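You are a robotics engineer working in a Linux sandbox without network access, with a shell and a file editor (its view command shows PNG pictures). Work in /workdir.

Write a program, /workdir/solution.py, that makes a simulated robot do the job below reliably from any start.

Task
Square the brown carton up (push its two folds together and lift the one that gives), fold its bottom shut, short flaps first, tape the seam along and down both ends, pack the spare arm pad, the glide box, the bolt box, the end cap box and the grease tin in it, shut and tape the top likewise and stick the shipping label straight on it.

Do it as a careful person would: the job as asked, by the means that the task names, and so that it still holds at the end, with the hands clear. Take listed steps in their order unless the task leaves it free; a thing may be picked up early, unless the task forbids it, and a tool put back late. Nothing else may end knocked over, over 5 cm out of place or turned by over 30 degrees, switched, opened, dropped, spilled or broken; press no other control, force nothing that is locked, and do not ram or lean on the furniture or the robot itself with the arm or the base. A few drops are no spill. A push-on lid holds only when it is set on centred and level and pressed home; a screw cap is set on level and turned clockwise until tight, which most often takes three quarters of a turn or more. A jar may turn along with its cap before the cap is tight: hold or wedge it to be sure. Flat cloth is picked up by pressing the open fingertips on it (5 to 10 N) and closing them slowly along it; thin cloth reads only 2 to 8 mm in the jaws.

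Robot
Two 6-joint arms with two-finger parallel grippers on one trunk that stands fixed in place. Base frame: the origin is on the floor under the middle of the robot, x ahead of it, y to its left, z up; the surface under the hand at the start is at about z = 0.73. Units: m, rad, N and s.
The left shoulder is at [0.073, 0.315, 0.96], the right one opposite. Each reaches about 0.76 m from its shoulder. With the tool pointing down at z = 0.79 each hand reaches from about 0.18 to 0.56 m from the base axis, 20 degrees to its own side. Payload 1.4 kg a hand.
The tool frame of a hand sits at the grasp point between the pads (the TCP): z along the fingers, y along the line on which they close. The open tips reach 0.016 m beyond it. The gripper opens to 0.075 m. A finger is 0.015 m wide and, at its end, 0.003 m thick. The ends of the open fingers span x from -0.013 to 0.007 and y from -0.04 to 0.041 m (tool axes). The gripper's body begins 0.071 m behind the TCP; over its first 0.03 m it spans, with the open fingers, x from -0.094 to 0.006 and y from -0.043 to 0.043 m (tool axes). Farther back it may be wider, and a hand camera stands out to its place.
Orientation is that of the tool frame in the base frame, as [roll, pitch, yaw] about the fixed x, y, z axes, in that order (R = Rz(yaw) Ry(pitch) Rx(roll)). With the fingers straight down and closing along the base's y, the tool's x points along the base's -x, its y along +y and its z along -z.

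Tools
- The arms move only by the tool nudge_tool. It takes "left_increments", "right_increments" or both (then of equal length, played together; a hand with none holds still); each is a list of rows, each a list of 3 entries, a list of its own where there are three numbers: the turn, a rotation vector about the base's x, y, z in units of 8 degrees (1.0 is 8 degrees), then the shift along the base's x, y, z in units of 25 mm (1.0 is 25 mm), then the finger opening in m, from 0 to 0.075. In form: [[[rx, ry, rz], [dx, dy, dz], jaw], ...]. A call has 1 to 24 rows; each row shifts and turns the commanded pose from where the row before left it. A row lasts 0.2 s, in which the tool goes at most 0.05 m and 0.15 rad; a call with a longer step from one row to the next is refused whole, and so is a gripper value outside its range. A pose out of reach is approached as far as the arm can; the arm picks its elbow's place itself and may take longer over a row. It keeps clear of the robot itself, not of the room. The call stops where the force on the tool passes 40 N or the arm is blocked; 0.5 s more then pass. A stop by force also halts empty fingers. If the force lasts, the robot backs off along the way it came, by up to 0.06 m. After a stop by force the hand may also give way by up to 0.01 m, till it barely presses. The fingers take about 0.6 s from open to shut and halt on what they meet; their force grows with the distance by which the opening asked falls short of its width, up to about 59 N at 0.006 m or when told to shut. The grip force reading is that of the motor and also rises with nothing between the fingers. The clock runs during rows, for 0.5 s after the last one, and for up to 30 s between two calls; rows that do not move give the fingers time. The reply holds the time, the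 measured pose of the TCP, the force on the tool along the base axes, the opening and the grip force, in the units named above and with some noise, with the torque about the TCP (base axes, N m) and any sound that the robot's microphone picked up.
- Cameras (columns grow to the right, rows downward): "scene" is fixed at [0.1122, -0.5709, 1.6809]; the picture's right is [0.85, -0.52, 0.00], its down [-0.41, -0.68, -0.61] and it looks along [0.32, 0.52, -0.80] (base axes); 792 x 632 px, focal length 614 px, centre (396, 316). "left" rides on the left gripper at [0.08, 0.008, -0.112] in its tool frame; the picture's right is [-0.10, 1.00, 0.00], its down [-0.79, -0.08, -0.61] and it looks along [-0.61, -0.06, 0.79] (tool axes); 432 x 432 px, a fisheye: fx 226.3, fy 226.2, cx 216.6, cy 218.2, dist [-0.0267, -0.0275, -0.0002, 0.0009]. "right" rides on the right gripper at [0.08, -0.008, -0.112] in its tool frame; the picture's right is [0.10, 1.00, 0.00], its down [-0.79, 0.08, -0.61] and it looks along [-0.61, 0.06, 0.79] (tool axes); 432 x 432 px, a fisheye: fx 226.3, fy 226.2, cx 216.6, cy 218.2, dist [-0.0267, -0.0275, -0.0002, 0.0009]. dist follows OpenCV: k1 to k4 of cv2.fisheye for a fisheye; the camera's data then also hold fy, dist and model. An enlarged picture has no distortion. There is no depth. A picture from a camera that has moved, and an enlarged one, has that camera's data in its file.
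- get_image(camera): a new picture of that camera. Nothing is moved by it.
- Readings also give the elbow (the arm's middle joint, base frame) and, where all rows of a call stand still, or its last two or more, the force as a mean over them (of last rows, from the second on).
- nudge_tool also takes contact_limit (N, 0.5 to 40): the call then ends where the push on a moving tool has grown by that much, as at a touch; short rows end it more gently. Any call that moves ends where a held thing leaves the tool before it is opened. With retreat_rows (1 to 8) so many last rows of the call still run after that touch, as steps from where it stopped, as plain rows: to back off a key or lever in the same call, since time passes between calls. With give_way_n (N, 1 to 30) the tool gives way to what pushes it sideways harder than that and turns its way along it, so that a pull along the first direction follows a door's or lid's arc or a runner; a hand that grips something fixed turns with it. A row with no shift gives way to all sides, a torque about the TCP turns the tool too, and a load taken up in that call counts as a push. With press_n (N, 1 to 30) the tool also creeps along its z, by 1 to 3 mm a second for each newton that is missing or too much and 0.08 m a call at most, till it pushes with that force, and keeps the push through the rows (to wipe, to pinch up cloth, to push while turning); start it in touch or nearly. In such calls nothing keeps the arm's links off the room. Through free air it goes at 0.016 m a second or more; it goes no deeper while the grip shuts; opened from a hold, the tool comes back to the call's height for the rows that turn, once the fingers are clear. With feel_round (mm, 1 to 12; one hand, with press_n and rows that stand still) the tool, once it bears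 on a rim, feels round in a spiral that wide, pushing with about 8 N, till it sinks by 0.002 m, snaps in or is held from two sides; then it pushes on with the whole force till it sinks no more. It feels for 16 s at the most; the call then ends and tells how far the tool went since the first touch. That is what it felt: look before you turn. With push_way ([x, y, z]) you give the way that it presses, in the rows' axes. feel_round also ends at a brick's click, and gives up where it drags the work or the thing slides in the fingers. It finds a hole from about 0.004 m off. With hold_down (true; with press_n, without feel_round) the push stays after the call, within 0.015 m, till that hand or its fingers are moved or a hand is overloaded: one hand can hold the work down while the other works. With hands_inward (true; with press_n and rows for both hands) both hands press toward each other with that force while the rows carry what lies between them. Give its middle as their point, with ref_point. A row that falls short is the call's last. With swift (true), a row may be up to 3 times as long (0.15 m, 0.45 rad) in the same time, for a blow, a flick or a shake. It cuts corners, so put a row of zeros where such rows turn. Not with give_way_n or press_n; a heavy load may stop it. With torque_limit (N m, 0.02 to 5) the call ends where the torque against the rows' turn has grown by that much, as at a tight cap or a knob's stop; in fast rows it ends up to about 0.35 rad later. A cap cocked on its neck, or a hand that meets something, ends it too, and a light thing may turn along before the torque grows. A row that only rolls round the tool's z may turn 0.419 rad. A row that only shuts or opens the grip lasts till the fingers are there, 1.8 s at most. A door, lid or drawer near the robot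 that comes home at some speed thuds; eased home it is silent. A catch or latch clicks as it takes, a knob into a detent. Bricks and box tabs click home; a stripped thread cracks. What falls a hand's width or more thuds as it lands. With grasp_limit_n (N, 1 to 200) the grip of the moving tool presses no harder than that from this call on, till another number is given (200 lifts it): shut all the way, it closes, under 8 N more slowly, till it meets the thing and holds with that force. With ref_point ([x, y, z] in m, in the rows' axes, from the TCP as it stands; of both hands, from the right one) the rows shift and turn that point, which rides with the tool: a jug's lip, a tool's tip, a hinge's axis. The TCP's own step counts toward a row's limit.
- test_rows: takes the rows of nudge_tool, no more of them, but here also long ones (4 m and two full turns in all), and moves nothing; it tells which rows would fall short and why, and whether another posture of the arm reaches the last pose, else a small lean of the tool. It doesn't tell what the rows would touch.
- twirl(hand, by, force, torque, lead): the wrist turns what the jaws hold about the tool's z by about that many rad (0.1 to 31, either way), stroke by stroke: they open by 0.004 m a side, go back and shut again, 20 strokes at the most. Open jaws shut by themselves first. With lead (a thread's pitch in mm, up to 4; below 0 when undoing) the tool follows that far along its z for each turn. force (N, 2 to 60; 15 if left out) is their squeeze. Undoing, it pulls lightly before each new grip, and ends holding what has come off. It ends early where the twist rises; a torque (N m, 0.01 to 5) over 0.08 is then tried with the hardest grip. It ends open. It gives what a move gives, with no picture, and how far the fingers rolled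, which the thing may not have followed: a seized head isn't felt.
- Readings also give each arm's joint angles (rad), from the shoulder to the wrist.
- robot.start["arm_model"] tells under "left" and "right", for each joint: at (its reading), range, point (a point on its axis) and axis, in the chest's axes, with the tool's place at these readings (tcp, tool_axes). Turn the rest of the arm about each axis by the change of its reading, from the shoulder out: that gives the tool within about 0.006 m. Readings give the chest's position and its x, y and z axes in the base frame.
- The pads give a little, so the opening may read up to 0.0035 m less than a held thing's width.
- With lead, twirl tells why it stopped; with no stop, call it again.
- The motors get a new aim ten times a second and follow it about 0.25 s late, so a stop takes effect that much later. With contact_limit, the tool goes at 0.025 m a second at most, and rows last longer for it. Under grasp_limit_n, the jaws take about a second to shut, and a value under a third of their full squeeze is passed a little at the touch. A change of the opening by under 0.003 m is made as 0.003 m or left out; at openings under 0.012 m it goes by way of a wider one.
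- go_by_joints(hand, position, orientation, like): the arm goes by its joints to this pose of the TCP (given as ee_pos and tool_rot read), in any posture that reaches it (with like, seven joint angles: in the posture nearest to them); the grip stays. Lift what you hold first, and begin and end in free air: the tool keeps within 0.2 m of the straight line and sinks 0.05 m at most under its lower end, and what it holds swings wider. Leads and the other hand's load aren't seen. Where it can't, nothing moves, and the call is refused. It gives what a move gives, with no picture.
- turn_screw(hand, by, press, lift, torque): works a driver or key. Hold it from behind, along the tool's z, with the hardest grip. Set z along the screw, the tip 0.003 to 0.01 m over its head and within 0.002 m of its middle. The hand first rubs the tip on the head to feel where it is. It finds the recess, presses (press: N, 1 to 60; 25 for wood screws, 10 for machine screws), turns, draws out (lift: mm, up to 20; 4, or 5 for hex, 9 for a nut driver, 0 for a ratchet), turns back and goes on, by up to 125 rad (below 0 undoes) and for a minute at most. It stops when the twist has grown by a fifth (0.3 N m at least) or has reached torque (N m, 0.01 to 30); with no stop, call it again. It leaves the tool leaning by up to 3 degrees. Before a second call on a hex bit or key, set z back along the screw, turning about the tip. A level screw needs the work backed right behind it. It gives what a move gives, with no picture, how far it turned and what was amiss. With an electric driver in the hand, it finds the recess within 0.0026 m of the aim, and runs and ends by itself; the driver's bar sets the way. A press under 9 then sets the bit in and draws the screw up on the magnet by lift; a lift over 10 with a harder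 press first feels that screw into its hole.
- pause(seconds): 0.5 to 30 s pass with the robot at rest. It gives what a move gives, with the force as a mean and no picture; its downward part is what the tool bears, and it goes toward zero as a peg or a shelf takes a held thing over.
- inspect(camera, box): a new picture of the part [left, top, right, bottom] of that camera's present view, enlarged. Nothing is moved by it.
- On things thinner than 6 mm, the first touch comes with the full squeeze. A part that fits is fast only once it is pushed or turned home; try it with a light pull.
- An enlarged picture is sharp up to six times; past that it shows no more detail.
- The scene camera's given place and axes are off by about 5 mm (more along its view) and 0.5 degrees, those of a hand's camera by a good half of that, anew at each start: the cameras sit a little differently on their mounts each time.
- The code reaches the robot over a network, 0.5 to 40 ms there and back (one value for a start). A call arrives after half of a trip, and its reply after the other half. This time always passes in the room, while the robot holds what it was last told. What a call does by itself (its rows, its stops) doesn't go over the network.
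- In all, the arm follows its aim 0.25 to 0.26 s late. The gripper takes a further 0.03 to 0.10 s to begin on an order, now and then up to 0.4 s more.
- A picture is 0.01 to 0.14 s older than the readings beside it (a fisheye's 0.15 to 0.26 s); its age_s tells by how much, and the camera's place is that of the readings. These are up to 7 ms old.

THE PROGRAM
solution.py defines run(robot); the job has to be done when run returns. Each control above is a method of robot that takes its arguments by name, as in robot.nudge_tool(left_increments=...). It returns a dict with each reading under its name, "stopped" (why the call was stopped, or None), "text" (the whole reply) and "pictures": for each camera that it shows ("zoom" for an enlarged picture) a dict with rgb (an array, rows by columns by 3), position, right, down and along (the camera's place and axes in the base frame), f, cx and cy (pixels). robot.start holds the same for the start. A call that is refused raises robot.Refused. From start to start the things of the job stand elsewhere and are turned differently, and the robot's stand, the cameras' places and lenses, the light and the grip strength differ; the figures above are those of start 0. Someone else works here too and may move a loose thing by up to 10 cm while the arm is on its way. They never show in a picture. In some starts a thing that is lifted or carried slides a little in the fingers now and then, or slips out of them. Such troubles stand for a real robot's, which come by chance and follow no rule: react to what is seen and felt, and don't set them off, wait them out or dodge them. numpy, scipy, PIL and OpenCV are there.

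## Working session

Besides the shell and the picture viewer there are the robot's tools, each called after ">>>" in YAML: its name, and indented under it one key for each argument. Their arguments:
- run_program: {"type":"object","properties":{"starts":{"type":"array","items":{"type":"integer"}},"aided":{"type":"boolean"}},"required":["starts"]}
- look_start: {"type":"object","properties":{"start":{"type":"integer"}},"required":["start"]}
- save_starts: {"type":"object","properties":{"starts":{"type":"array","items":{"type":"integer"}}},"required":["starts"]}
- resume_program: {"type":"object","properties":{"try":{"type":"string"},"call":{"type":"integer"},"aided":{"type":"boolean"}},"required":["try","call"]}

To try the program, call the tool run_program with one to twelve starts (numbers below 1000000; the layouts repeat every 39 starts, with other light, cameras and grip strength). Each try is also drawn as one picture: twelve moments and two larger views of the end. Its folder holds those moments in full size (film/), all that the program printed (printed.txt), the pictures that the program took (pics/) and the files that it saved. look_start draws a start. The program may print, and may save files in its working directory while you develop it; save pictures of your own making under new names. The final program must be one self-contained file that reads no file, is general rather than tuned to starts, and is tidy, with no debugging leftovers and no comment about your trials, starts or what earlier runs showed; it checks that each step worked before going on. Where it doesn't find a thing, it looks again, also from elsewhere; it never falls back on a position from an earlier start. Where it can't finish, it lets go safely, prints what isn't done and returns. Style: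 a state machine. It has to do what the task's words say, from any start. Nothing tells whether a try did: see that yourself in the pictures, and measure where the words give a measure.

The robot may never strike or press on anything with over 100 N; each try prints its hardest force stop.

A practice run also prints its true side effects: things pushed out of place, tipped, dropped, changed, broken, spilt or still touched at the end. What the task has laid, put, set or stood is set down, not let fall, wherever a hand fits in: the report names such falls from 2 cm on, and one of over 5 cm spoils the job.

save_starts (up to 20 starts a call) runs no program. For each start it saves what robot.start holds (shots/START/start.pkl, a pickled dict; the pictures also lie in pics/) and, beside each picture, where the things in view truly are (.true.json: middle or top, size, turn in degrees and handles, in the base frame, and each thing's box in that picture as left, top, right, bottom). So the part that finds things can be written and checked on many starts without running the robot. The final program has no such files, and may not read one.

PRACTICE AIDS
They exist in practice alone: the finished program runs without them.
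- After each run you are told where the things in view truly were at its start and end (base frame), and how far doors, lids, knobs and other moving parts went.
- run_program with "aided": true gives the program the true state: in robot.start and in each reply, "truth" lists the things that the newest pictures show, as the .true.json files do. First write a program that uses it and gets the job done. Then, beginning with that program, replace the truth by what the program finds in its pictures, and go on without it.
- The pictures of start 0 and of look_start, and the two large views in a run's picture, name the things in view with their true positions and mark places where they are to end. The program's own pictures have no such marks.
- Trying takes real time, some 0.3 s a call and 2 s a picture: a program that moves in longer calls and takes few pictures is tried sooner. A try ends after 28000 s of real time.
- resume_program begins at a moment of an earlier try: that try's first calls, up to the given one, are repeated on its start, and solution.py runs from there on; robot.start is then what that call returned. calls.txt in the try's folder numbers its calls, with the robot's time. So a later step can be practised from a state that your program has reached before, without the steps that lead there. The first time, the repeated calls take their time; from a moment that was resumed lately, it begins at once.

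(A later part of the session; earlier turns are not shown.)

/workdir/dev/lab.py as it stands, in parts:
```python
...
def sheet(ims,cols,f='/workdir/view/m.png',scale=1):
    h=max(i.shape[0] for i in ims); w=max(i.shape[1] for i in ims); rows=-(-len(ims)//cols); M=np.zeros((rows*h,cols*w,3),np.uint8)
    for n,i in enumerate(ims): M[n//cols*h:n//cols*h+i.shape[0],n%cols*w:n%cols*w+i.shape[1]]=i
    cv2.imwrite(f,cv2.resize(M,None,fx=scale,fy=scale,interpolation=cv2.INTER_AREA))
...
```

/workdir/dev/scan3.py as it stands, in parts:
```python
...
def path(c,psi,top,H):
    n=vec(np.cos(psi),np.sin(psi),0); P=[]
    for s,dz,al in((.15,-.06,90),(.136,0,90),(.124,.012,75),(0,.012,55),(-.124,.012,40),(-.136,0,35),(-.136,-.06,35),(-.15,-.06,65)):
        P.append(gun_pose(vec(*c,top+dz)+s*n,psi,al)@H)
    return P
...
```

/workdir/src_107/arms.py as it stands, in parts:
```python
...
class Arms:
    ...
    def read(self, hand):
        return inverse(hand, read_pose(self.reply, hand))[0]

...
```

>>> run_program:
  starts: [28,29,30,31,32]

```text
start 28: the program ran to its end; ended at 1138 s after 784 calls; force stops 0; side effects: none; picture: runs/108_start28/film.png
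truly, at the start (base frame, m): brown carton middle [0.358, -0.012, 0.732], turned -91.0 degrees; spare arm pad middle [0.491, 0.29, 0.754], turned -75.0 degrees; brown carton inside top [0.314, -0.011, 0.818], turned -91.0 degrees; glide box middle [0.278, 0.274, 0.761], turned -75.0 degrees; bolt box middle [0.368, 0.304, 0.757], turned -75.0 degrees; end cap box middle [0.302, 0.183, 0.759], turned 15.0 degrees; grease tin middle [0.402, 0.214, 0.757], turned -75.0 degrees; shipping label middle [0.43, -0.539, 0.817], turned -93.0 degrees; order board middle [0.399, 0.265, 0.736], turned -75.0 degrees; brown carton front bottom flap middle [0.265, -0.01, 0.732], turned to 0.0 degrees (shut 90.0, open 0.0); brown carton left bottom flap middle [0.269, 0.025, 0.739], turned to 0.0 degrees (shut 90.0, open 0.0); brown carton left wall middle [0.359, 0.023, 0.739], turned to 2.0 degrees (shut 90.0, open 0.0); brown carton back bottom flap middle [0.26, -0.18, 0.742], turned to 0.0 degrees (shut 90.0, open 0.0); brown carton back wall middle [0.354, -0.182, 0.742], turned to 178.0 degrees (shut 90.0, open 0.0); brown carton right bottom flap middle [0.263, -0.215, 0.735], turned to -0.0 degrees (shut 90.0, open 0.0); brown carton left top flap middle [0.449, 0.021, 0.739], turned to 0.0 degrees (shut 90.0, open 0.0)
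truly, at the end (base frame, m): brown carton middle [0.489, -0.15, 0.782], turned -176.0 degrees; shipping label middle [0.481, -0.115, 0.835], turned -88.0 degrees; red tape gun middle [0.414, -0.383, 0.771], turned -5.0 degrees; teal work t-shirt middle [0.377, 0.572, 0.774], its own corners (two of the hem, then the upper outer ends) [[0.283, 0.564, 0.734], [0.388, 0.592, 0.732], [0.297, 0.444, 0.742], [0.308, 0.632, 0.731]], the middle of its top edge [0.488, 0.54, 0.734], 12% lying open; label feeder middle [0.456, -0.541, 0.779], turned -93.0 degrees; packing board middle [0.419, -0.469, 0.736], turned -93.0 degrees; order board middle [0.399, 0.265, 0.736], turned -75.0 degrees; brown carton front top flap middle [0.486, -0.107, 0.833], turned to 90.3 degrees (shut 90.0, open 0.0); brown carton right top flap middle [0.402, -0.068, 0.826], turned to 94.1 degrees (shut 90.0, open 0.0); brown carton right wall middle [0.359, -0.072, 0.782], turned to 88.7 degrees (shut 90.0, open 0.0)
truly, parts that move: brown carton front bottom flap turns from 90 (shut) to 0 (open) degrees: 0 at the start, -2.1 to 90.4 on the way, 90 at the end; brown carton left bottom flap turns from 90 (shut) to 0 (open) degrees: 0 at the start, -0.5 to 154.9 on the way, 89.7 at the end; brown carton left wall turns from 90 (shut) to 0 (open) degrees: 2 at the start, 2 to 94.6 on the way, 88.7 at the end; brown carton back bottom flap turns from 90 (shut) to 0 (open) degrees: 0 at the start, -2.3 to 90.4 on the way, 90 at the end; brown carton back wall turns from 90 (shut) to 0 (open) degrees: 178 at the start, 45 to 178 on the way, 91.3 at the end; brown carton right bottom flap turns from 90 (shut) to 0 (open) degrees: -0 at the start, -0.5 to 144 on the way, 89.7 at the end; brown carton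 left top flap turns from 90 (shut) to 0 (open) degrees: 0 at the start, 0 to 141.1 on the way, 90.7 at the end; brown carton right wall turns from 90 (shut) to 0 (open) degrees: 2 at the start, 2 to 135 on the way, 88.7 at the end
turn_over: the carton slipped out of the hands
The job is done.

start 29: the program ran to its end; ended at 1334 s after 942 calls; force stops 0; side effects: none; picture: runs/108_start29/film.png
truly, at the start (base frame, m): brown carton middle [0.435, 0.12, 0.732], turned -84.0 degrees; spare arm pad middle [0.698, 0.379, 0.754], turned -95.0 degrees; brown carton inside top [0.39, 0.116, 0.818], turned -84.0 degrees; glide box middle [0.493, 0.438, 0.761], turned -95.0 degrees; bolt box middle [0.588, 0.434, 0.757], turned -95.0 degrees; end cap box middle [0.484, 0.343, 0.759], turned -5.0 degrees; grease tin middle [0.589, 0.339, 0.757], turned -95.0 degrees; shipping label middle [0.572, -0.436, 0.817], turned -94.0 degrees; brown carton back bottom flap middle [0.358, -0.058, 0.742], turned to 0.0 degrees (shut 90.0, open 0.0); brown carton right bottom flap middle [0.365, -0.093, 0.735], turned to -0.0 degrees (shut 90.0, open 0.0); brown carton front bottom flap middle [0.341, 0.111, 0.732], turned to 0.0 degrees (shut 90.0, open 0.0); brown carton left bottom flap middle [0.342, 0.146, 0.739], turned to 0.0 degrees (shut 90.0, open 0.0); brown carton back wall middle [0.451, -0.049, 0.742], turned to 178.0 degrees (shut 90.0, open 0.0); brown carton right wall middle [0.454, -0.084, 0.735], turned to 2.0 degrees (shut 90.0, open 0.0); brown carton left wall middle [0.431, 0.155, 0.739], turned to 2.0 degrees (shut 90.0, open 0.0); teal work t-shirt middle [0.527, 0.672, 0.774], its own corners (two of the hem, then the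 upper outer ends) [[0.433, 0.664, 0.734], [0.538, 0.692, 0.732], [0.447, 0.544, 0.742], [0.458, 0.732, 0.731]], the middle of its top edge [0.638, 0.64, 0.734], 12% lying open
truly, at the end (base frame, m): brown carton middle [0.493, -0.044, 0.782], turned -169.0 degrees; shipping label middle [0.483, -0.003, 0.835], turned -79.0 degrees; label feeder middle [0.598, -0.437, 0.779], turned -93.0 degrees; packing board middle [0.561, -0.365, 0.736], turned -94.0 degrees; red tape gun middle [0.564, -0.278, 0.771], turned -4.0 degrees; order board middle [0.61, 0.39, 0.736], turned -96.0 degrees; brown carton back wall middle [0.454, 0.125, 0.782], turned to 92.3 degrees (shut 90.0, open 0.0); teal work t-shirt middle [0.527, 0.672, 0.774], its own corners (two of the hem, then the upper outer ends) [[0.433, 0.664, 0.734], [0.538, 0.692, 0.732], [0.447, 0.544, 0.742], [0.458, 0.732, 0.731]], the middle of its top edge [0.638, 0.64, 0.734], 12% lying open; brown carton back top flap middle [0.462, 0.082, 0.833], turned to 90.3 degrees (shut 90.0, open 0.0); brown carton right top flap middle [0.396, 0.027, 0.827], turned to 93.2 degrees (shut 90.0, open 0.0)
truly, parts that move: brown carton back bottom flap turns from 90 (shut) to 0 (open) degrees: 0 at the start, -3 to 90.3 on the way, 90 at the end; brown carton right bottom flap turns from 90 (shut) to 0 (open) degrees: -0 at the start, -0.7 to 150.7 on the way, 89.7 at the end; brown carton front bottom flap turns from 90 (shut) to 0 (open) degrees: 0 at the start, -5.4 to 90.4 on the way, 90 at the end; brown carton left bottom flap turns from 90 (shut) to 0 (open) degrees: 0 at the start, -1.4 to 153.6 on the way, 89.7 at the end; brown carton back wall turns from 90 (shut) to 0 (open) degrees: 178 at the start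, 46.6 to 178 on the way, 92.3 at the end; brown carton right wall turns from 90 (shut) to 0 (open) degrees: 2 at the start, 2 to 133.4 on the way, 87.7 at the end; brown carton left wall turns from 90 (shut) to 0 (open) degrees: 2 at the start, 2 to 133.4 on the way, 87.7 at the end; brown carton left top flap turns from 90 (shut) to 0 (open) degrees: 0 at the start, 0 to 141.1 on the way, 90 at the end
tape: the tape didn't stick all the way
pack: stopped in row 7 (left hand): the held thing left the tool; the commanded pose is now the measured one
The job is done.

start 30: the program ran to its end; ended at 1223 s after 839 calls; force stops 0; side effects: none; picture: runs/108_start30/film.png
truly, at the start (base frame, m): spare arm pad middle [0.469, 0.356, 0.754], turned 87.0 degrees; brown carton inside top [0.368, 0.071, 0.818], turned -82.0 degrees; glide box middle [0.676, 0.306, 0.761], turned 87.0 degrees; bolt box middle [0.581, 0.305, 0.757], turned 87.0 degrees; end cap box middle [0.681, 0.4, 0.759], turned 177.0 degrees; grease tin middle [0.576, 0.401, 0.757], turned 87.0 degrees; shipping label middle [0.535, -0.465, 0.817], turned -90.0 degrees; brown carton back bottom flap middle [0.342, -0.104, 0.742], turned to 0.0 degrees (shut 90.0, open 0.0); brown carton right bottom flap middle [0.35, -0.139, 0.735], turned to -0.0 degrees (shut 90.0, open 0.0); brown carton front bottom flap middle [0.32, 0.064, 0.732], turned to 0.0 degrees (shut 90.0, open 0.0); brown carton left bottom flap middle [0.319, 0.099, 0.739], turned to 0.0 degrees (shut 90.0, open 0.0); brown carton back wall middle [0.435, -0.092, 0.742], turned to 178.0 degrees (shut 90.0, open 0.0); brown carton right wall middle [0.439, -0.127, 0.735], turned to 2.0 degrees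 (shut 90.0, open 0.0); brown carton left wall middle [0.408, 0.111, 0.739], turned to 2.0 degrees (shut 90.0, open 0.0); brown carton left top flap middle [0.497, 0.123, 0.739], turned to 0.0 degrees (shut 90.0, open 0.0); brown carton back top flap middle [0.528, -0.08, 0.742], turned to 0.0 degrees (shut 90.0, open 0.0)
truly, at the end (base frame, m): brown carton middle [0.491, -0.083, 0.782], turned -173.0 degrees; shipping label middle [0.482, -0.039, 0.835], turned -84.0 degrees; packing board middle [0.52, -0.395, 0.736], turned -90.0 degrees; label feeder middle [0.561, -0.465, 0.779], turned -90.0 degrees; red tape gun middle [0.513, -0.309, 0.771], turned -1.0 degrees; order board middle [0.559, 0.355, 0.736], turned 87.0 degrees; teal work t-shirt middle [0.477, 0.672, 0.774], its own corners (two of the hem, then the upper outer ends) [[0.383, 0.664, 0.734], [0.488, 0.692, 0.732], [0.397, 0.544, 0.742], [0.408, 0.732, 0.731]], the middle of its top edge [0.588, 0.64, 0.734], 12% lying open; brown carton back wall middle [0.467, 0.089, 0.782], turned to 91.4 degrees (shut 90.0, open 0.0); brown carton front top flap middle [0.486, -0.04, 0.833], turned to 90.3 degrees (shut 90.0, open 0.0); brown carton back top flap middle [0.472, 0.046, 0.833], turned to 90.3 degrees (shut 90.0, open 0.0)
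truly, parts that move: brown carton back bottom flap turns from 90 (shut) to 0 (open) degrees: 0 at the start, -1.8 to 90.4 on the way, 90 at the end; brown carton right bottom flap turns from 90 (shut) to 0 (open) degrees: -0 at the start, -0.5 to 150.8 on the way, 89.7 at the end; brown carton front bottom flap turns from 90 (shut) to 0 (open) degrees: 0 at the start, -1.6 to 90.4 on the way, 90 at the end; brown carton left bottom flap turns from 90 (shut) to 0 (open) degrees: 0 at the start, -0.5 to 153.7 on the way, 89.7 at the end; brown carton back wall turns from 90 (shut) to 0 (open) degrees: 178 at the start, 45 to 178 on the way, 91.4 at the end; brown carton right wall turns from 90 (shut) to 0 (open) degrees: 2 at the start, 2 to 135 on the way, 88.6 at the end; brown carton left wall turns from 90 (shut) to 0 (open) degrees: 2 at the start, 2 to 135 on the way, 88.6 at the end; brown carton left top flap turns from 90 (shut) to 0 (open) degrees: 0 at the start, 0 to 141.1 on the way, 90.3 at the end
tape: stopped in row 8 (right hand): the held thing left the tool; the commanded pose is now the measured one
The job is done.

start 31: the program ran to its end; ended at 1318 s after 926 calls; force stops 0; side effects: none; picture: runs/108_start31/film.png
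truly, at the start (base frame, m): brown carton middle [0.491, 0.116, 0.732], turned -76.0 degrees; spare arm pad middle [0.693, 0.382, 0.754], turned -106.0 degrees; brown carton inside top [0.447, 0.104, 0.818], turned -76.0 degrees; glide box middle [0.502, 0.478, 0.761], turned -106.0 degrees; bolt box middle [0.594, 0.457, 0.757], turned -106.0 degrees; end cap box middle [0.476, 0.387, 0.759], turned -16.0 degrees; grease tin middle [0.578, 0.363, 0.757], turned -106.0 degrees; shipping label middle [0.634, -0.411, 0.817], turned -92.0 degrees; brown carton front bottom flap middle [0.4, 0.092, 0.732], turned to 0.0 degrees (shut 90.0, open 0.0); brown carton left bottom flap middle [0.395, 0.127, 0.739], turned to 0.0 degrees (shut 90.0, open 0.0); brown carton back bottom flap middle [0.442, -0.072, 0.742], turned to 0.0 degrees (shut 90.0, open 0.0); brown carton right bottom flap middle [0.455, -0.105, 0.735], turned to -0.0 degrees (shut 90.0, open 0.0); brown carton left wall middle [0.482, 0.15, 0.739], turned to 2.0 degrees (shut 90.0, open 0.0); brown carton back wall middle [0.533, -0.049, 0.742], turned to 178.0 degrees (shut 90.0, open 0.0); brown carton right wall middle [0.542, -0.083, 0.735], turned to 2.0 degrees (shut 90.0, open 0.0); teal work t-shirt middle [0.577, 0.722, 0.774], its own corners (two of the hem, then the upper outer ends) [[0.483, 0.714, 0.734], [0.588, 0.742, 0.732], [0.497, 0.593, 0.742], [0.508, 0.782, 0.731]], the middle of its top edge [0.688, 0.69, 0.734], 12% lying open
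truly, at the end (base frame, m): brown carton middle [0.499, -0.043, 0.782], turned -169.0 degrees; shipping label middle [0.486, -0.003, 0.835], turned -80.0 degrees; order board middle [0.589, 0.41, 0.736], turned -105.0 degrees; brown carton back wall middle [0.461, 0.126, 0.782], turned to 92.3 degrees (shut 90.0, open 0.0); label feeder middle [0.659, -0.412, 0.779], turned -92.0 degrees; packing board middle [0.622, -0.34, 0.736], turned -92.0 degrees; brown carton back top flap middle [0.469, 0.084, 0.833], turned to 90.2 degrees (shut 90.0, open 0.0); red tape gun middle [0.619, -0.257, 0.771], turned -2.0 degrees; brown carton right top flap middle [0.402, 0.028, 0.827], turned to 92.8 degrees (shut 90.0, open 0.0)
truly, parts that move: brown carton front bottom flap turns from 90 (shut) to 0 (open) degrees: 0 at the start, -1.5 to 90.4 on the way, 90 at the end; brown carton left bottom flap turns from 90 (shut) to 0 (open) degrees: 0 at the start, -0.1 to 154.5 on the way, 89.7 at the end; brown carton back bottom flap turns from 90 (shut) to 0 (open) degrees: 0 at the start, -1.9 to 90.3 on the way, 90 at the end; brown carton right bottom flap turns from 90 (shut) to 0 (open) degrees: -0 at the start, -0.2 to 144.8 on the way, 89.7 at the end; brown carton left wall turns from 90 (shut) to 0 (open) degrees: 2 at the start, 2 to 95 on the way, 87.7 at the end; brown carton back wall turns from 90 (shut) to 0 (open) degrees: 178 at the start, 46.9 to 178 on the way, 92.3 at the end; brown carton right wall turns from 90 (shut) to 0 (open) degrees: 2 at the start, 2 to 133.1 on the way, 87.7 at the end; brown carton left top flap turns from 90 (shut) to 0 (open) degrees: 0 at the start, 0 to 141.1 on the way, 90 at the end
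tape: the tape didn't stick all the way
The job is done.

start 32: the program ran to its end; ended at 1126 s after 786 calls; force stops 0; side effects: none; picture: runs/108_start32/film.png
truly, at the start (base frame, m): brown carton middle [0.396, 0.068, 0.732], turned -87.0 degrees; spare arm pad middle [0.643, 0.351, 0.754], turned -87.0 degrees; brown carton inside top [0.351, 0.066, 0.818], turned -87.0 degrees; glide box middle [0.431, 0.381, 0.761], turned -87.0 degrees; bolt box middle [0.526, 0.391, 0.757], turned -87.0 degrees; end cap box middle [0.436, 0.287, 0.759], turned 3.0 degrees; grease tin middle [0.54, 0.296, 0.757], turned -87.0 degrees; shipping label middle [0.537, -0.505, 0.817], turned -85.0 degrees; brown carton back bottom flap middle [0.311, -0.106, 0.742], turned to 0.0 degrees (shut 90.0, open 0.0); brown carton front bottom flap middle [0.302, 0.063, 0.732], turned to 0.0 degrees (shut 90.0, open 0.0); brown carton right bottom flap middle [0.317, -0.141, 0.735], turned to -0.0 degrees (shut 90.0, open 0.0); brown carton left bottom flap middle [0.304, 0.099, 0.739], turned to 0.0 degrees (shut 90.0, open 0.0); brown carton back wall middle [0.405, -0.101, 0.742], turned to 178.0 degrees (shut 90.0, open 0.0); brown carton right wall middle [0.407, -0.137, 0.735], turned to 2.0 degrees (shut 90.0, open 0.0); brown carton left wall middle [0.394, 0.103, 0.739], turned to 2.0 degrees (shut 90.0, open 0.0); teal work t-shirt middle [0.477, 0.622, 0.774], its own corners (two of the hem, then the upper outer ends) [[0.383, 0.614, 0.734], [0.488, 0.642, 0.732], [0.397, 0.494, 0.742], [0.408, 0.682, 0.731]], the middle of its top edge [0.588, 0.59, 0.734], 12% lying open
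truly, at the end (base frame, m): brown carton middle [0.485, -0.116, 0.782], turned -177.0 degrees; shipping label middle [0.483, -0.072, 0.835], turned -88.0 degrees; red tape gun middle [0.506, -0.349, 0.771], turned 5.0 degrees; packing board middle [0.517, -0.436, 0.736], turned -85.0 degrees; label feeder middle [0.564, -0.503, 0.779], turned -85.0 degrees; teal work t-shirt middle [0.477, 0.622, 0.774], its own corners (two of the hem, then the upper outer ends) [[0.383, 0.614, 0.734], [0.488, 0.642, 0.732], [0.397, 0.494, 0.742], [0.408, 0.682, 0.731]], the middle of its top edge [0.588, 0.59, 0.734], 12% lying open; order board middle [0.545, 0.352, 0.736], turned -88.0 degrees; brown carton front top flap middle [0.483, -0.073, 0.833], turned to 90.3 degrees (shut 90.0, open 0.0); brown carton right top flap middle [0.4, -0.033, 0.826], turned to 93.5 degrees (shut 90.0, open 0.0); brown carton right wall middle [0.357, -0.036, 0.782], turned to 88.7 degrees (shut 90.0, open 0.0)
truly, parts that move: brown carton back bottom flap turns from 90 (shut) to 0 (open) degrees: 0 at the start, 0 to 90.4 on the way, 90 at the end; brown carton front bottom flap turns from 90 (shut) to 0 (open) degrees: 0 at the start, 0 to 90.4 on the way, 90 at the end; brown carton right bottom flap turns from 90 (shut) to 0 (open) degrees: -0 at the start, -0.3 to 153.9 on the way, 89.7 at the end; brown carton left bottom flap turns from 90 (shut) to 0 (open) degrees: 0 at the start, -1.3 to 151.6 on the way, 89.7 at the end; brown carton back wall turns from 90 (shut) to 0 (open) degrees: 178 at the start, 45 to 178 on the way, 91.3 at the end; brown carton right wall turns from 90 (shut) to 0 (open) degrees: 2 at the start, 2 to 135 on the way, 88.7 at the end; brown carton left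 wall turns from 90 (shut) to 0 (open) degrees: 2 at the start, 2 to 135 on the way, 88.7 at the end; brown carton left top flap turns from 90 (shut) to 0 (open) degrees: 0 at the start, 0 to 141.1 on the way, 90.5 at the end
The job is done.
```

View /workdir/runs/108_start28/film.png

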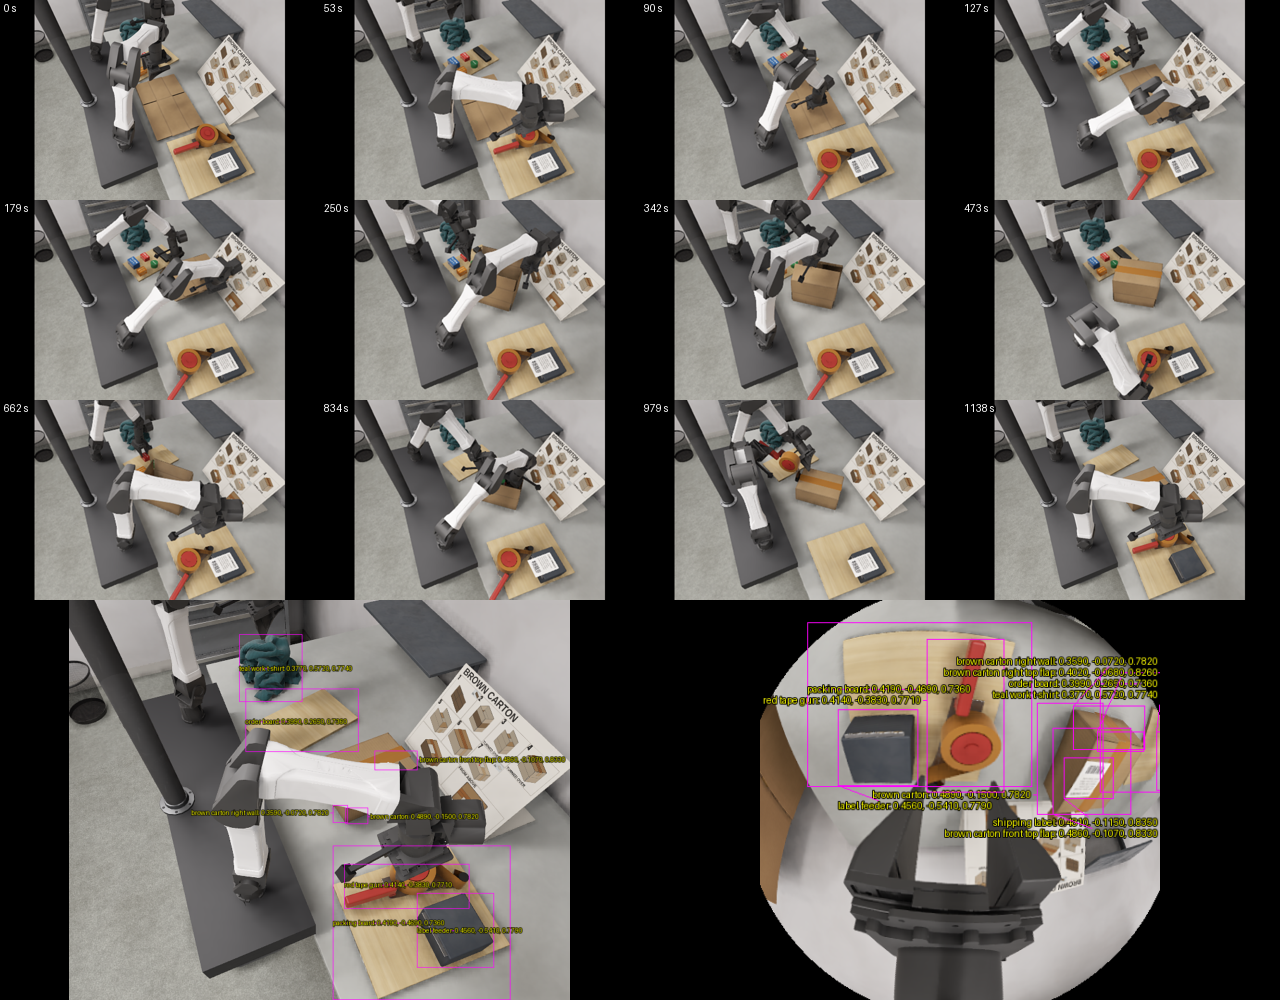

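```bash
cd /workdir && ls runs/108_start28 runs/108_start28/film; grep -n -i "stop\|left the tool\|thud" runs/108_start*/calls.txt | cut -c1-250 | head -30
```

```text
runs/108_start28:
calls.txt
film
film.png
pics
printed.txt
solution.py

runs/108_start28/film:
00_0s.png
01_53s.png
02_90s.png
03_127s.png
04_179s.png
05_250s.png
06_342s.png
07_473s.png
08_662s.png
09_834s.png
10_979s.png
11_1138s.png
```

```bash
cd /workdir && cat dev/pc; cat dev/crop; for s in 28 29 30 31 32; do ls runs/108_start$s/pics | grep png | tail -8 | tr '\n' ' '; echo; done; head -5 runs/108_start28/calls.txt | cut -c1-200
```

```text
#!/usr/bin/env python3
# pc RUN size cols call call ...: sheet of the pictures taken at these calls
exec(open('/workdir/dev/lab.py').read())
run='/workdir/runs/'+sys.argv[1]; s=int(sys.argv[2]); ims=[]
calls=[int(l.split()[0]) for l in open(run+'/calls.txt') if l.split()[0].isdigit() and l.split()[3] in('get_image','inspect')]
files=sorted(glob.glob(run+'/pics/*.png'),key=lambda f:int(os.path.basename(f).split('_')[0]));
files=files[len(files)-len(calls):] if len(files)>=len(calls) else files
calls=calls[len(calls)-len(files):]
for n in sys.argv[4:]:
    f=files[int(np.argmin(np.abs(np.array(calls)-int(n))))]; i=cv2.imread(f); i=cv2.resize(i,None,fx=s/max(i.shape),fy=s/max(i.shape),interpolation=cv2.INTER_AREA); cv2.putText(i,n+' '+os.path.basename(f),(3,14),0,.5,(0,255,255)); ims.append(i)
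sheet(ims,int(sys.argv[3]))
#!/usr/bin/env python3
# crop RUN x y z radius size cols call...: scene pictures of these calls round a point
exec(open('/workdir/dev/lab.py').read())
run='/workdir/runs/'+sys.argv[1]; P=np.array(list(map(float,sys.argv[2:5]))); r=float(sys.argv[5]); s=int(sys.argv[6]); ims=[]
calls=[int(l.split()[0]) for l in open(run+'/calls.txt') if l.split()[0].isdigit() and l.split()[3] in('get_image','inspect')]
files=sorted(glob.glob(run+'/pics/*.png'),key=lambda f:int(os.path.basename(f).split('_')[0]))
files=files[len(files)-len(calls):] if len(files)>=len(calls) else files
calls=calls[len(calls)-len(files):]
for n in sys.argv[8:]:
    f=files[int(np.argmin(np.abs(np.array(calls)-int(n))))]; i=cv2.imread(f); v=View(dict(json.load(open(f[:-4]+'.json')),rgb=i)); c=v.project(P)[0]; h=r*v.focal[0]/np.linalg.norm(P-v.pose[:3,3])
    i=cv2.warpAffine(i,np.array([[s/2/h,0,s/2-c[0]*s/2/h],[0,s/2/h,s/2-c[1]*s/2/h]]),(s,s),flags=cv2.INTER_CUBIC); cv2.putText(i,n,(3,14),0,.5,(0,255,255)); ims.append(i)
sheet(ims,int(sys.argv[7]))
814_left.png 822_zoom.png 823_right.png 834_zoom.png 835_left.png 836_right.png 837_zoom.png 838_right.png 
974_zoom.png 975_left.png 983_zoom.png 984_right.png 996_zoom.png 997_left.png 998_right.png 999_zoom.png 
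870_left.png 879_zoom.png 880_right.png 891_zoom.png 892_left.png 893_right.png 894_zoom.png 895_right.png 
958_left.png 966_zoom.png 967_right.png 978_zoom.png 979_left.png 980_right.png 981_zoom.png 982_right.png 
816_left.png 824_zoom.png 825_right.png 836_zoom.png 837_left.png 838_right.png 839_zoom.png 840_right.png 
1 3.6 s nudge_tool
2 3.6 s get_image
3 3.7 s get_image
4 3.7 s get_image
5 12.0 s nudge_tool
```

```bash
cd /workdir && cat > dev/ends <<'E'
#!/usr/bin/env python3
# ends RUN...: the last zoom / left / right pictures of runs
exec(open('/workdir/dev/lab.py').read())
ims=[]
for r in sys.argv[1:]:
    files=sorted(glob.glob('/workdir/runs/%s/pics/*.png'%r),key=lambda f:int(os.path.basename(f).split('_')[0]))
    for f in files[-5:]:
        i=cv2.imread(f); i=cv2.resize(i,(320,320),interpolation=cv2.INTER_AREA); cv2.putText(i,r[-7:]+' '+os.path.basename(f),(3,14),0,.5,(0,255,255)); ims.append(i)
sheet(ims,5)
E
chmod +x dev/ends; dev/ends 108_start28 108_start29 108_start30 108_start31 108_start32
```

```text
(no output)
```

View /workdir/view/m.png

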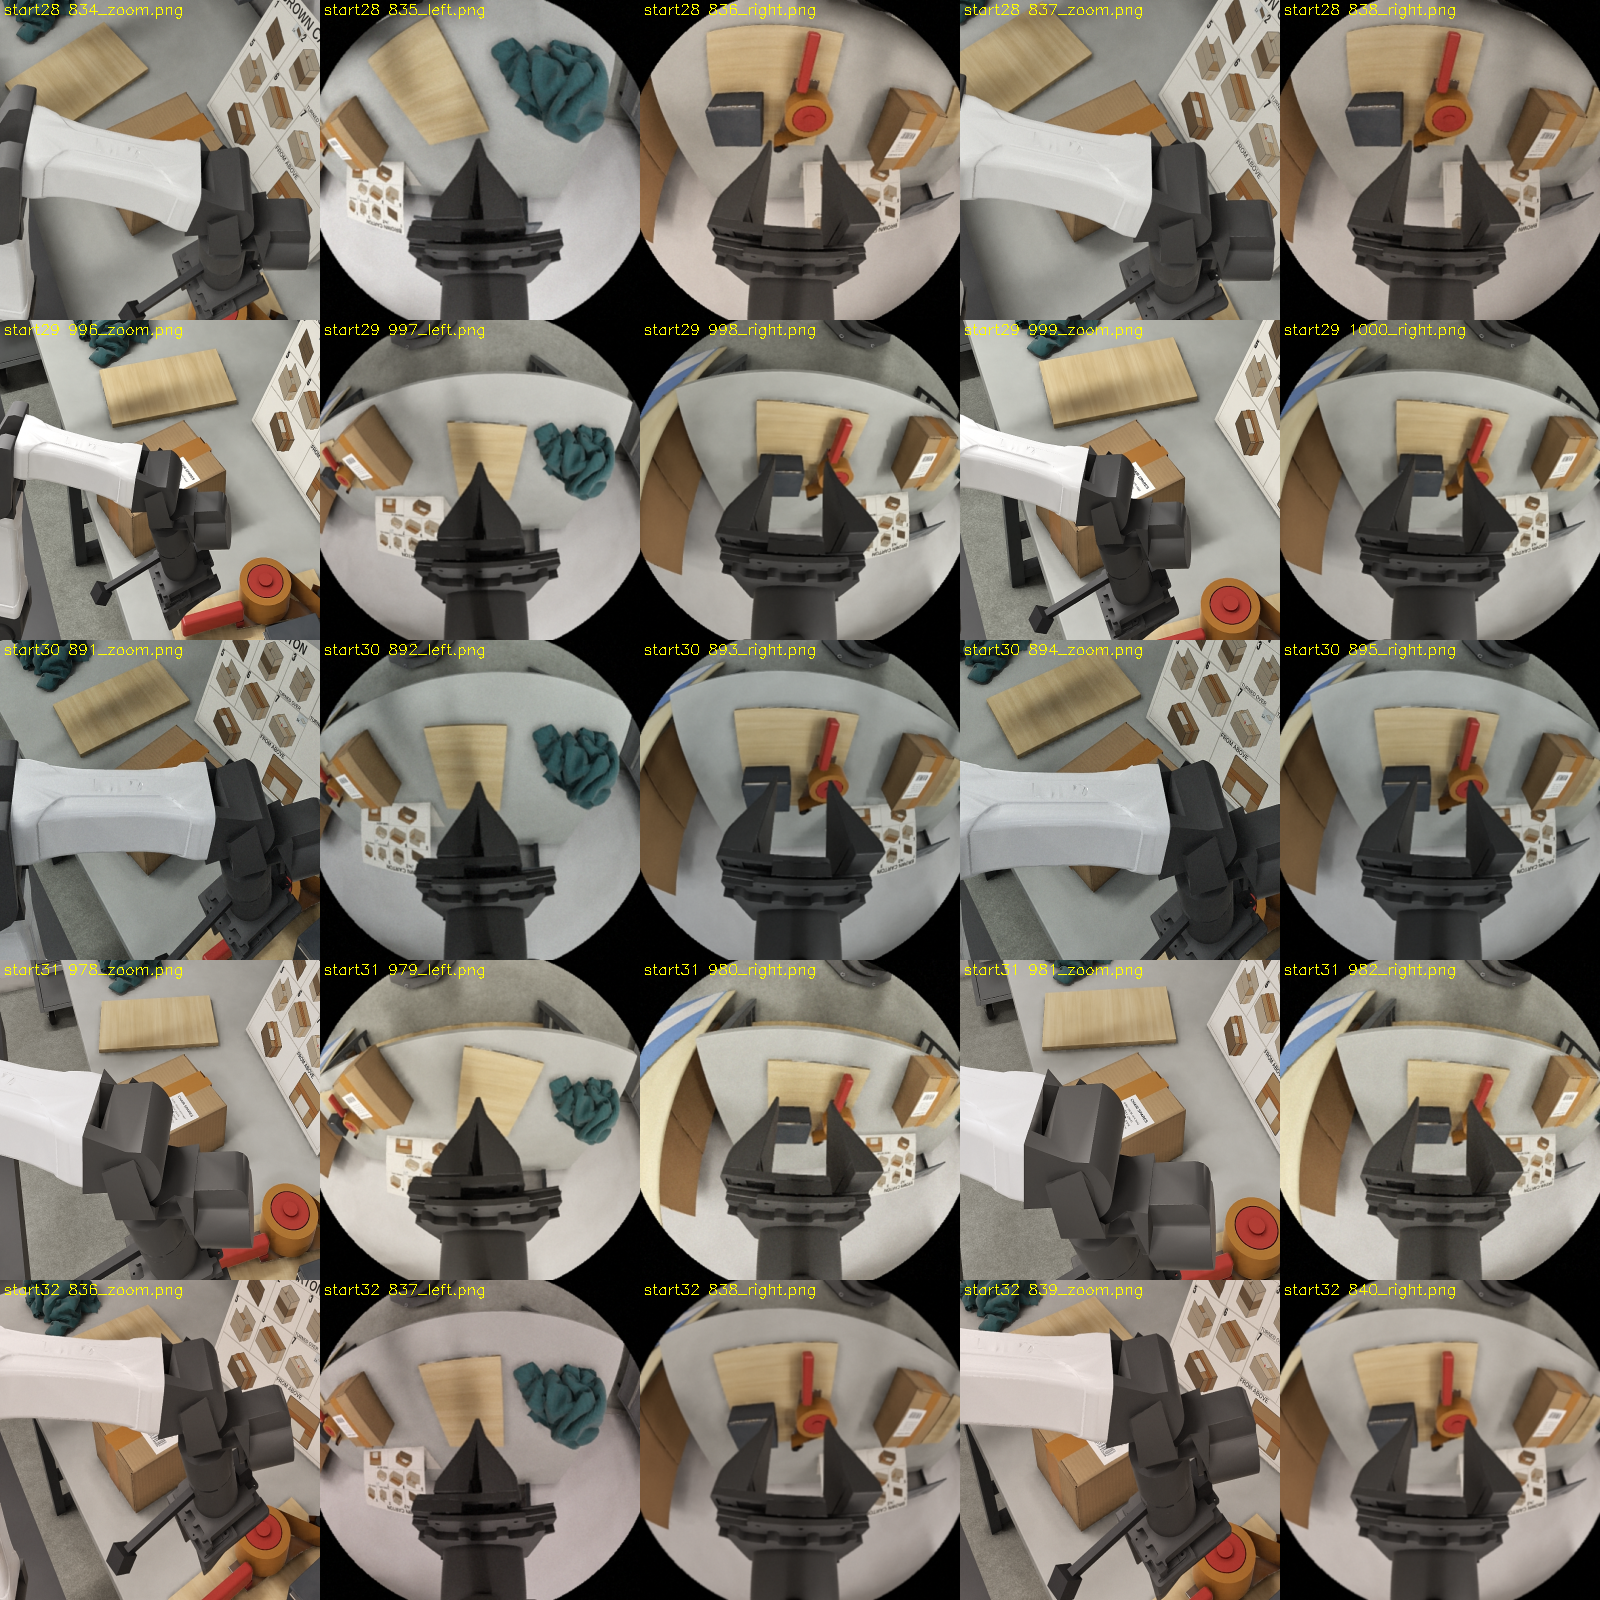

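```bash
cd /workdir && sed -n 270,330p src/job.py; sed -n 708,750p src/job.py; awk '$2>465 && $2<620' runs/108_start28/calls.txt | tr '\n' ';' | cut -c1-3000
```

```text
            raise Trouble("the order board doesn't follow")

    def clasp(self, height, goal, goal_height):
        """Sets both hands' fingertips on the long walls of the standing carton. Returns their poses by place and height."""
        arms, place = self.arms, self.eyes.carton.place

        def tips(hand, place, height, out=0.0, spin=0, swing=None):
            opening = self.eyes.carton.opening if self.is_tube() else np.pi / 2
            return on_long_wall(hand, place, opening, height, (swings[hand] if swing is None else swing) - SIDE[hand] * spin, out)

        ends = ((place, height + 0.02, 0.03), (place, height), (goal, goal_height))
        swings = {h: arms[h].easiest(lambda swing: [tips(h, *end, swing=swing) for end in ends], SWINGS[h]) for h in HANDS}
        place = self.go_to_carton({h: tips(h, *ends[0]) for h in HANDS}, SHUT, flaps=0.05).place
        arms.move({h: tips(h, place, height, 0.015) for h in HANDS})
        arms.settle(*HANDS)
        arms.move({h: tips(h, place, height) for h in HANDS}, 0.008)
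        return tips

    def inward(self, force):
        """Pushes of the two hands toward each other."""
        way = unit(self.arms.tip('right') - self.arms.tip('left'))
        return dict(left=force * way, right=-force * way)

    def unclasp(self):
        arms, out = self.arms, self.inward(-0.025)
        arms.ease_off(*HANDS)
        arms.move({h: [shift(out[h] + up * Z) @ arms[h].goal for up in (0.003, 0.03)] for h in HANDS})

    def prod(self, height):
        """Turns the standing carton with a push near the end of its front wall, so that its back wall comes within reach."""
        arms, place = self.arms, self.eyes.carton.place

        def tips(angle, swing, out=0.0):
            pushed = place @ turn(angle * Z, 0.07 * Y)
            return on_long_wall('right', pushed @ shift(-0.095 * Y), np.pi / 2, height, swing, out)

        angles = np.linspace(0, max(64 * DEG - heading(place), 10 * DEG), 6)
        swing = arms['right'].easiest(lambda swing: [tips(0, swing, 0.03), tips(angles[-1], swing)], SWINGS['right'])
        place = self.go_to_carton(dict(left=park('left'), right=raised(tips(0, swing, 0.03), 0.02)), SHUT, flaps=0.05).place
        arms.move(dict(right=[tips(angle, swing) for angle in angles]), 0.008)
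        arms.move(dict(right=raised(tips(angles[-1], swing, 0.03), 0.03)))
        self.expect(place=place @ turn(angles[-1] * Z, 0.07 * Y))

    def slide(self, goal, slack=1):
        """Slides the standing carton to a place, unless it is there."""
        height = 0.08 if self.eyes.carton.stance == ON_BOTTOM else 0.15
        for _ in range(4):
            place = self.eyes.carton.place
            if pieces_between(place, goal, 0.012 * slack, 0.09 * slack) == 1:
                return
            if max(self.arms['left'].ease(on_long_wall('left', place, np.pi / 2, height + 0.02, s, 0.03)) for s in SWINGS['left']) < 0.02:
                self.prod(min(height, 0.12))
            else:
                tips = self.clasp(height, goal, height)
                self.haul(lambda h, place: tips(h, place, height), self.eyes.carton.place, goal, lambda: self.inward(8))
                self.unclasp()
                self.expect(place=goal)
            self.look_at_carton(*HANDS, flaps=0.05)
        if pieces_between(self.eyes.carton.place, goal, 0.025, 0.17) > 1:
            raise Trouble("the carton doesn't slide to its place")

    def turn_over(self):
        """Lifts the carton by two points below its middle, so that it swings bottom down, and sets it down."""
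        arms, eyes = self.arms, self.eyes
        grip, high = CREASES[0] + FLAP - PIVOT, 0.178
        goal = self.station()
        self.slide(goal, 2.5)
        tips = self.clasp(grip, goal, high)
        place = eyes.carton.place
        arms.stay(3, pushes=self.inward(10))
        arms.move({h: [tips(h, place, grip + 0.024), tips(h, goal, grip + 0.044, 0, 10)] for h in HANDS}, 0.012)
        arms.move({h: tips(h, goal, high, 0, 15) for h in HANDS}, 0.008)
        for twist in (10, 10, 15, 0):
            arms.wait(8)
            if eyes.lean(LID + PIVOT, self.carton_views(*HANDS)) < 33 * DEG or not twist:
                break
            # Fingertips that twist against each other don't hold the carton back by their friction.
            for by in (twist, 0, 0):
                arms.move({h: tips(h, goal, high, 0, 15 - SIDE[h] * by) for h in HANDS}, pushes=self.inward(10))
        if np.linalg.norm(arms.tip('left') - arms.tip('right')) < WIDTH - 0.015:
            raise Trouble('the carton slipped out of the hands')
        say('up')  # dev
        peek('up')  # dev
        arms.move({h: tips(h, goal, 0.12, 0, 15) for h in HANDS}, 0.012)
        arms.move({h: tips(h, goal, LID + PIVOT - 0.003, 0, 15) for h in HANDS}, 0.008)
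        say('down')  # dev
        self.unclasp()
        self.expect(place=goal)
        if not self.is_upright():
            raise Trouble("the carton didn't turn over")
        return 'fetch_board'

    def is_upright(self):
        """Finds the carton with its bottom taped, and tells whether it stands on that."""
        eyes, views = self.eyes, self.carton_views(*HANDS)
        upright = eyes.carton._replace(stance=ON_BOTTOM, flaps=np.zeros(4))
        inverted = upright._replace(stance=ON_FLAPS, flaps=np.full(4, np.pi / 2))
        place = eyes.find_carton(views, [upright, inverted]).place
        if eyes.tape_on_top(views):
            eyes.carton = inverted._replace(place=place)
            return False
        eyes.find_carton(views, [upright._replace(place=place)], 0.05, 0.05)
        self.bent, self.stuck = np.zeros((2, 2)), set()
        return True
319 466.1 s nudge_tool;320 467.2 s nudge_tool;321 468.3 s nudge_tool;322 470.1 s nudge_tool;323 471.6 s nudge_tool;324 473.1 s nudge_tool;325 473.1 s inspect;326 473.2 s get_image;327 473.3 s inspect;328 473.4 s get_image;329 477.7 s nudge_tool;330 477.7 s inspect;331 477.7 s get_image;332 477.8 s get_image;333 479.4 s nudge_tool;334 480.5 s nudge_tool;335 481.6 s nudge_tool;336 482.9 s nudge_tool;337 484.5 s nudge_tool;338 486.6 s nudge_tool;339 488.5 s nudge_tool;340 497.0 s pause;341 497.1 s inspect;342 497.1 s get_image;343 497.1 s get_image;344 506.1 s nudge_tool;345 507.5 s nudge_tool;346 508.6 s nudge_tool;347 517.1 s pause;348 517.1 s inspect;349 517.2 s get_image;350 517.2 s get_image;351 525.8 s nudge_tool;352 527.3 s pause;353 529.0 s nudge_tool;354 531.4 s nudge_tool;355 533.7 s nudge_tool;356 537.5 s nudge_tool;357 537.5 s inspect;358 537.5 s get_image;359 537.6 s get_image;360 542.2 s nudge_tool;361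 542.2 s inspect;362 542.2 s get_image;363 547.3 s nudge_tool;364 547.3 s inspect;365 547.3 s get_image;366 547.4 s get_image;367 550.1 s nudge_tool;368 551.2 s nudge_tool;369 552.4 s nudge_tool;370 553.7 s nudge_tool;371 555.4 s nudge_tool;372 556.5 s nudge_tool;373 557.7 s nudge_tool;374 559.1 s nudge_tool;375 560.2 s nudge_tool;376 561.2 s nudge_tool;377 562.5 s nudge_tool;378 562.5 s inspect;379 562.6 s get_image;380 562.6 s get_image;381 567.3 s nudge_tool;382 570.6 s nudge_tool;383 570.6 s inspect;384 570.7 s get_image;385 572.3 s nudge_tool;386 573.4 s nudge_tool;387 574.6 s nudge_tool;388 574.6 s inspect;389 574.6 s get_image;390 576.4 s nudge_tool;391 577.5 s nudge_tool;392 578.7 s nudge_tool;393 582.4 s nudge_tool;394 583.7 s nudge_tool;395 587.8 s nudge_tool;396 587.8 s inspect;397 587.9 s get_image;398 587.9 s get_image;399 589.7 s nudge_tool;400 590.8 s nudge_tool;401 592.0 s nudge_tool;402 594.1 s nudge_tool;403 596.0 s nudge_tool;404 597.2 s nudge_tool;405 598.3 s nudge_tool;406 600.2 s nudge_tool;407 601.7 s nudge_tool;408 604.7 s nudge_tool;409 604.7 s get_image;410 606.0 s nudge_tool;411 609.9 s nudge_tool;412 609.9 s inspect;413 610.0 s get_image;414 611.6 s nudge_tool;415 612.7 s nudge_tool;416 613.8 s nudge_tool;417 613.8 s inspect;418 613.9 s get_image;419 615.5 s nudge_tool;420 616.6 s nudge_tool;421 617.7 s nudge_tool;
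```

```bash
cd /workdir && dev/pc 108_start28 400 3 330 331 332 341 342 343 348 349 350 357 358 359 364 365 366
```

```text
(no output)
```

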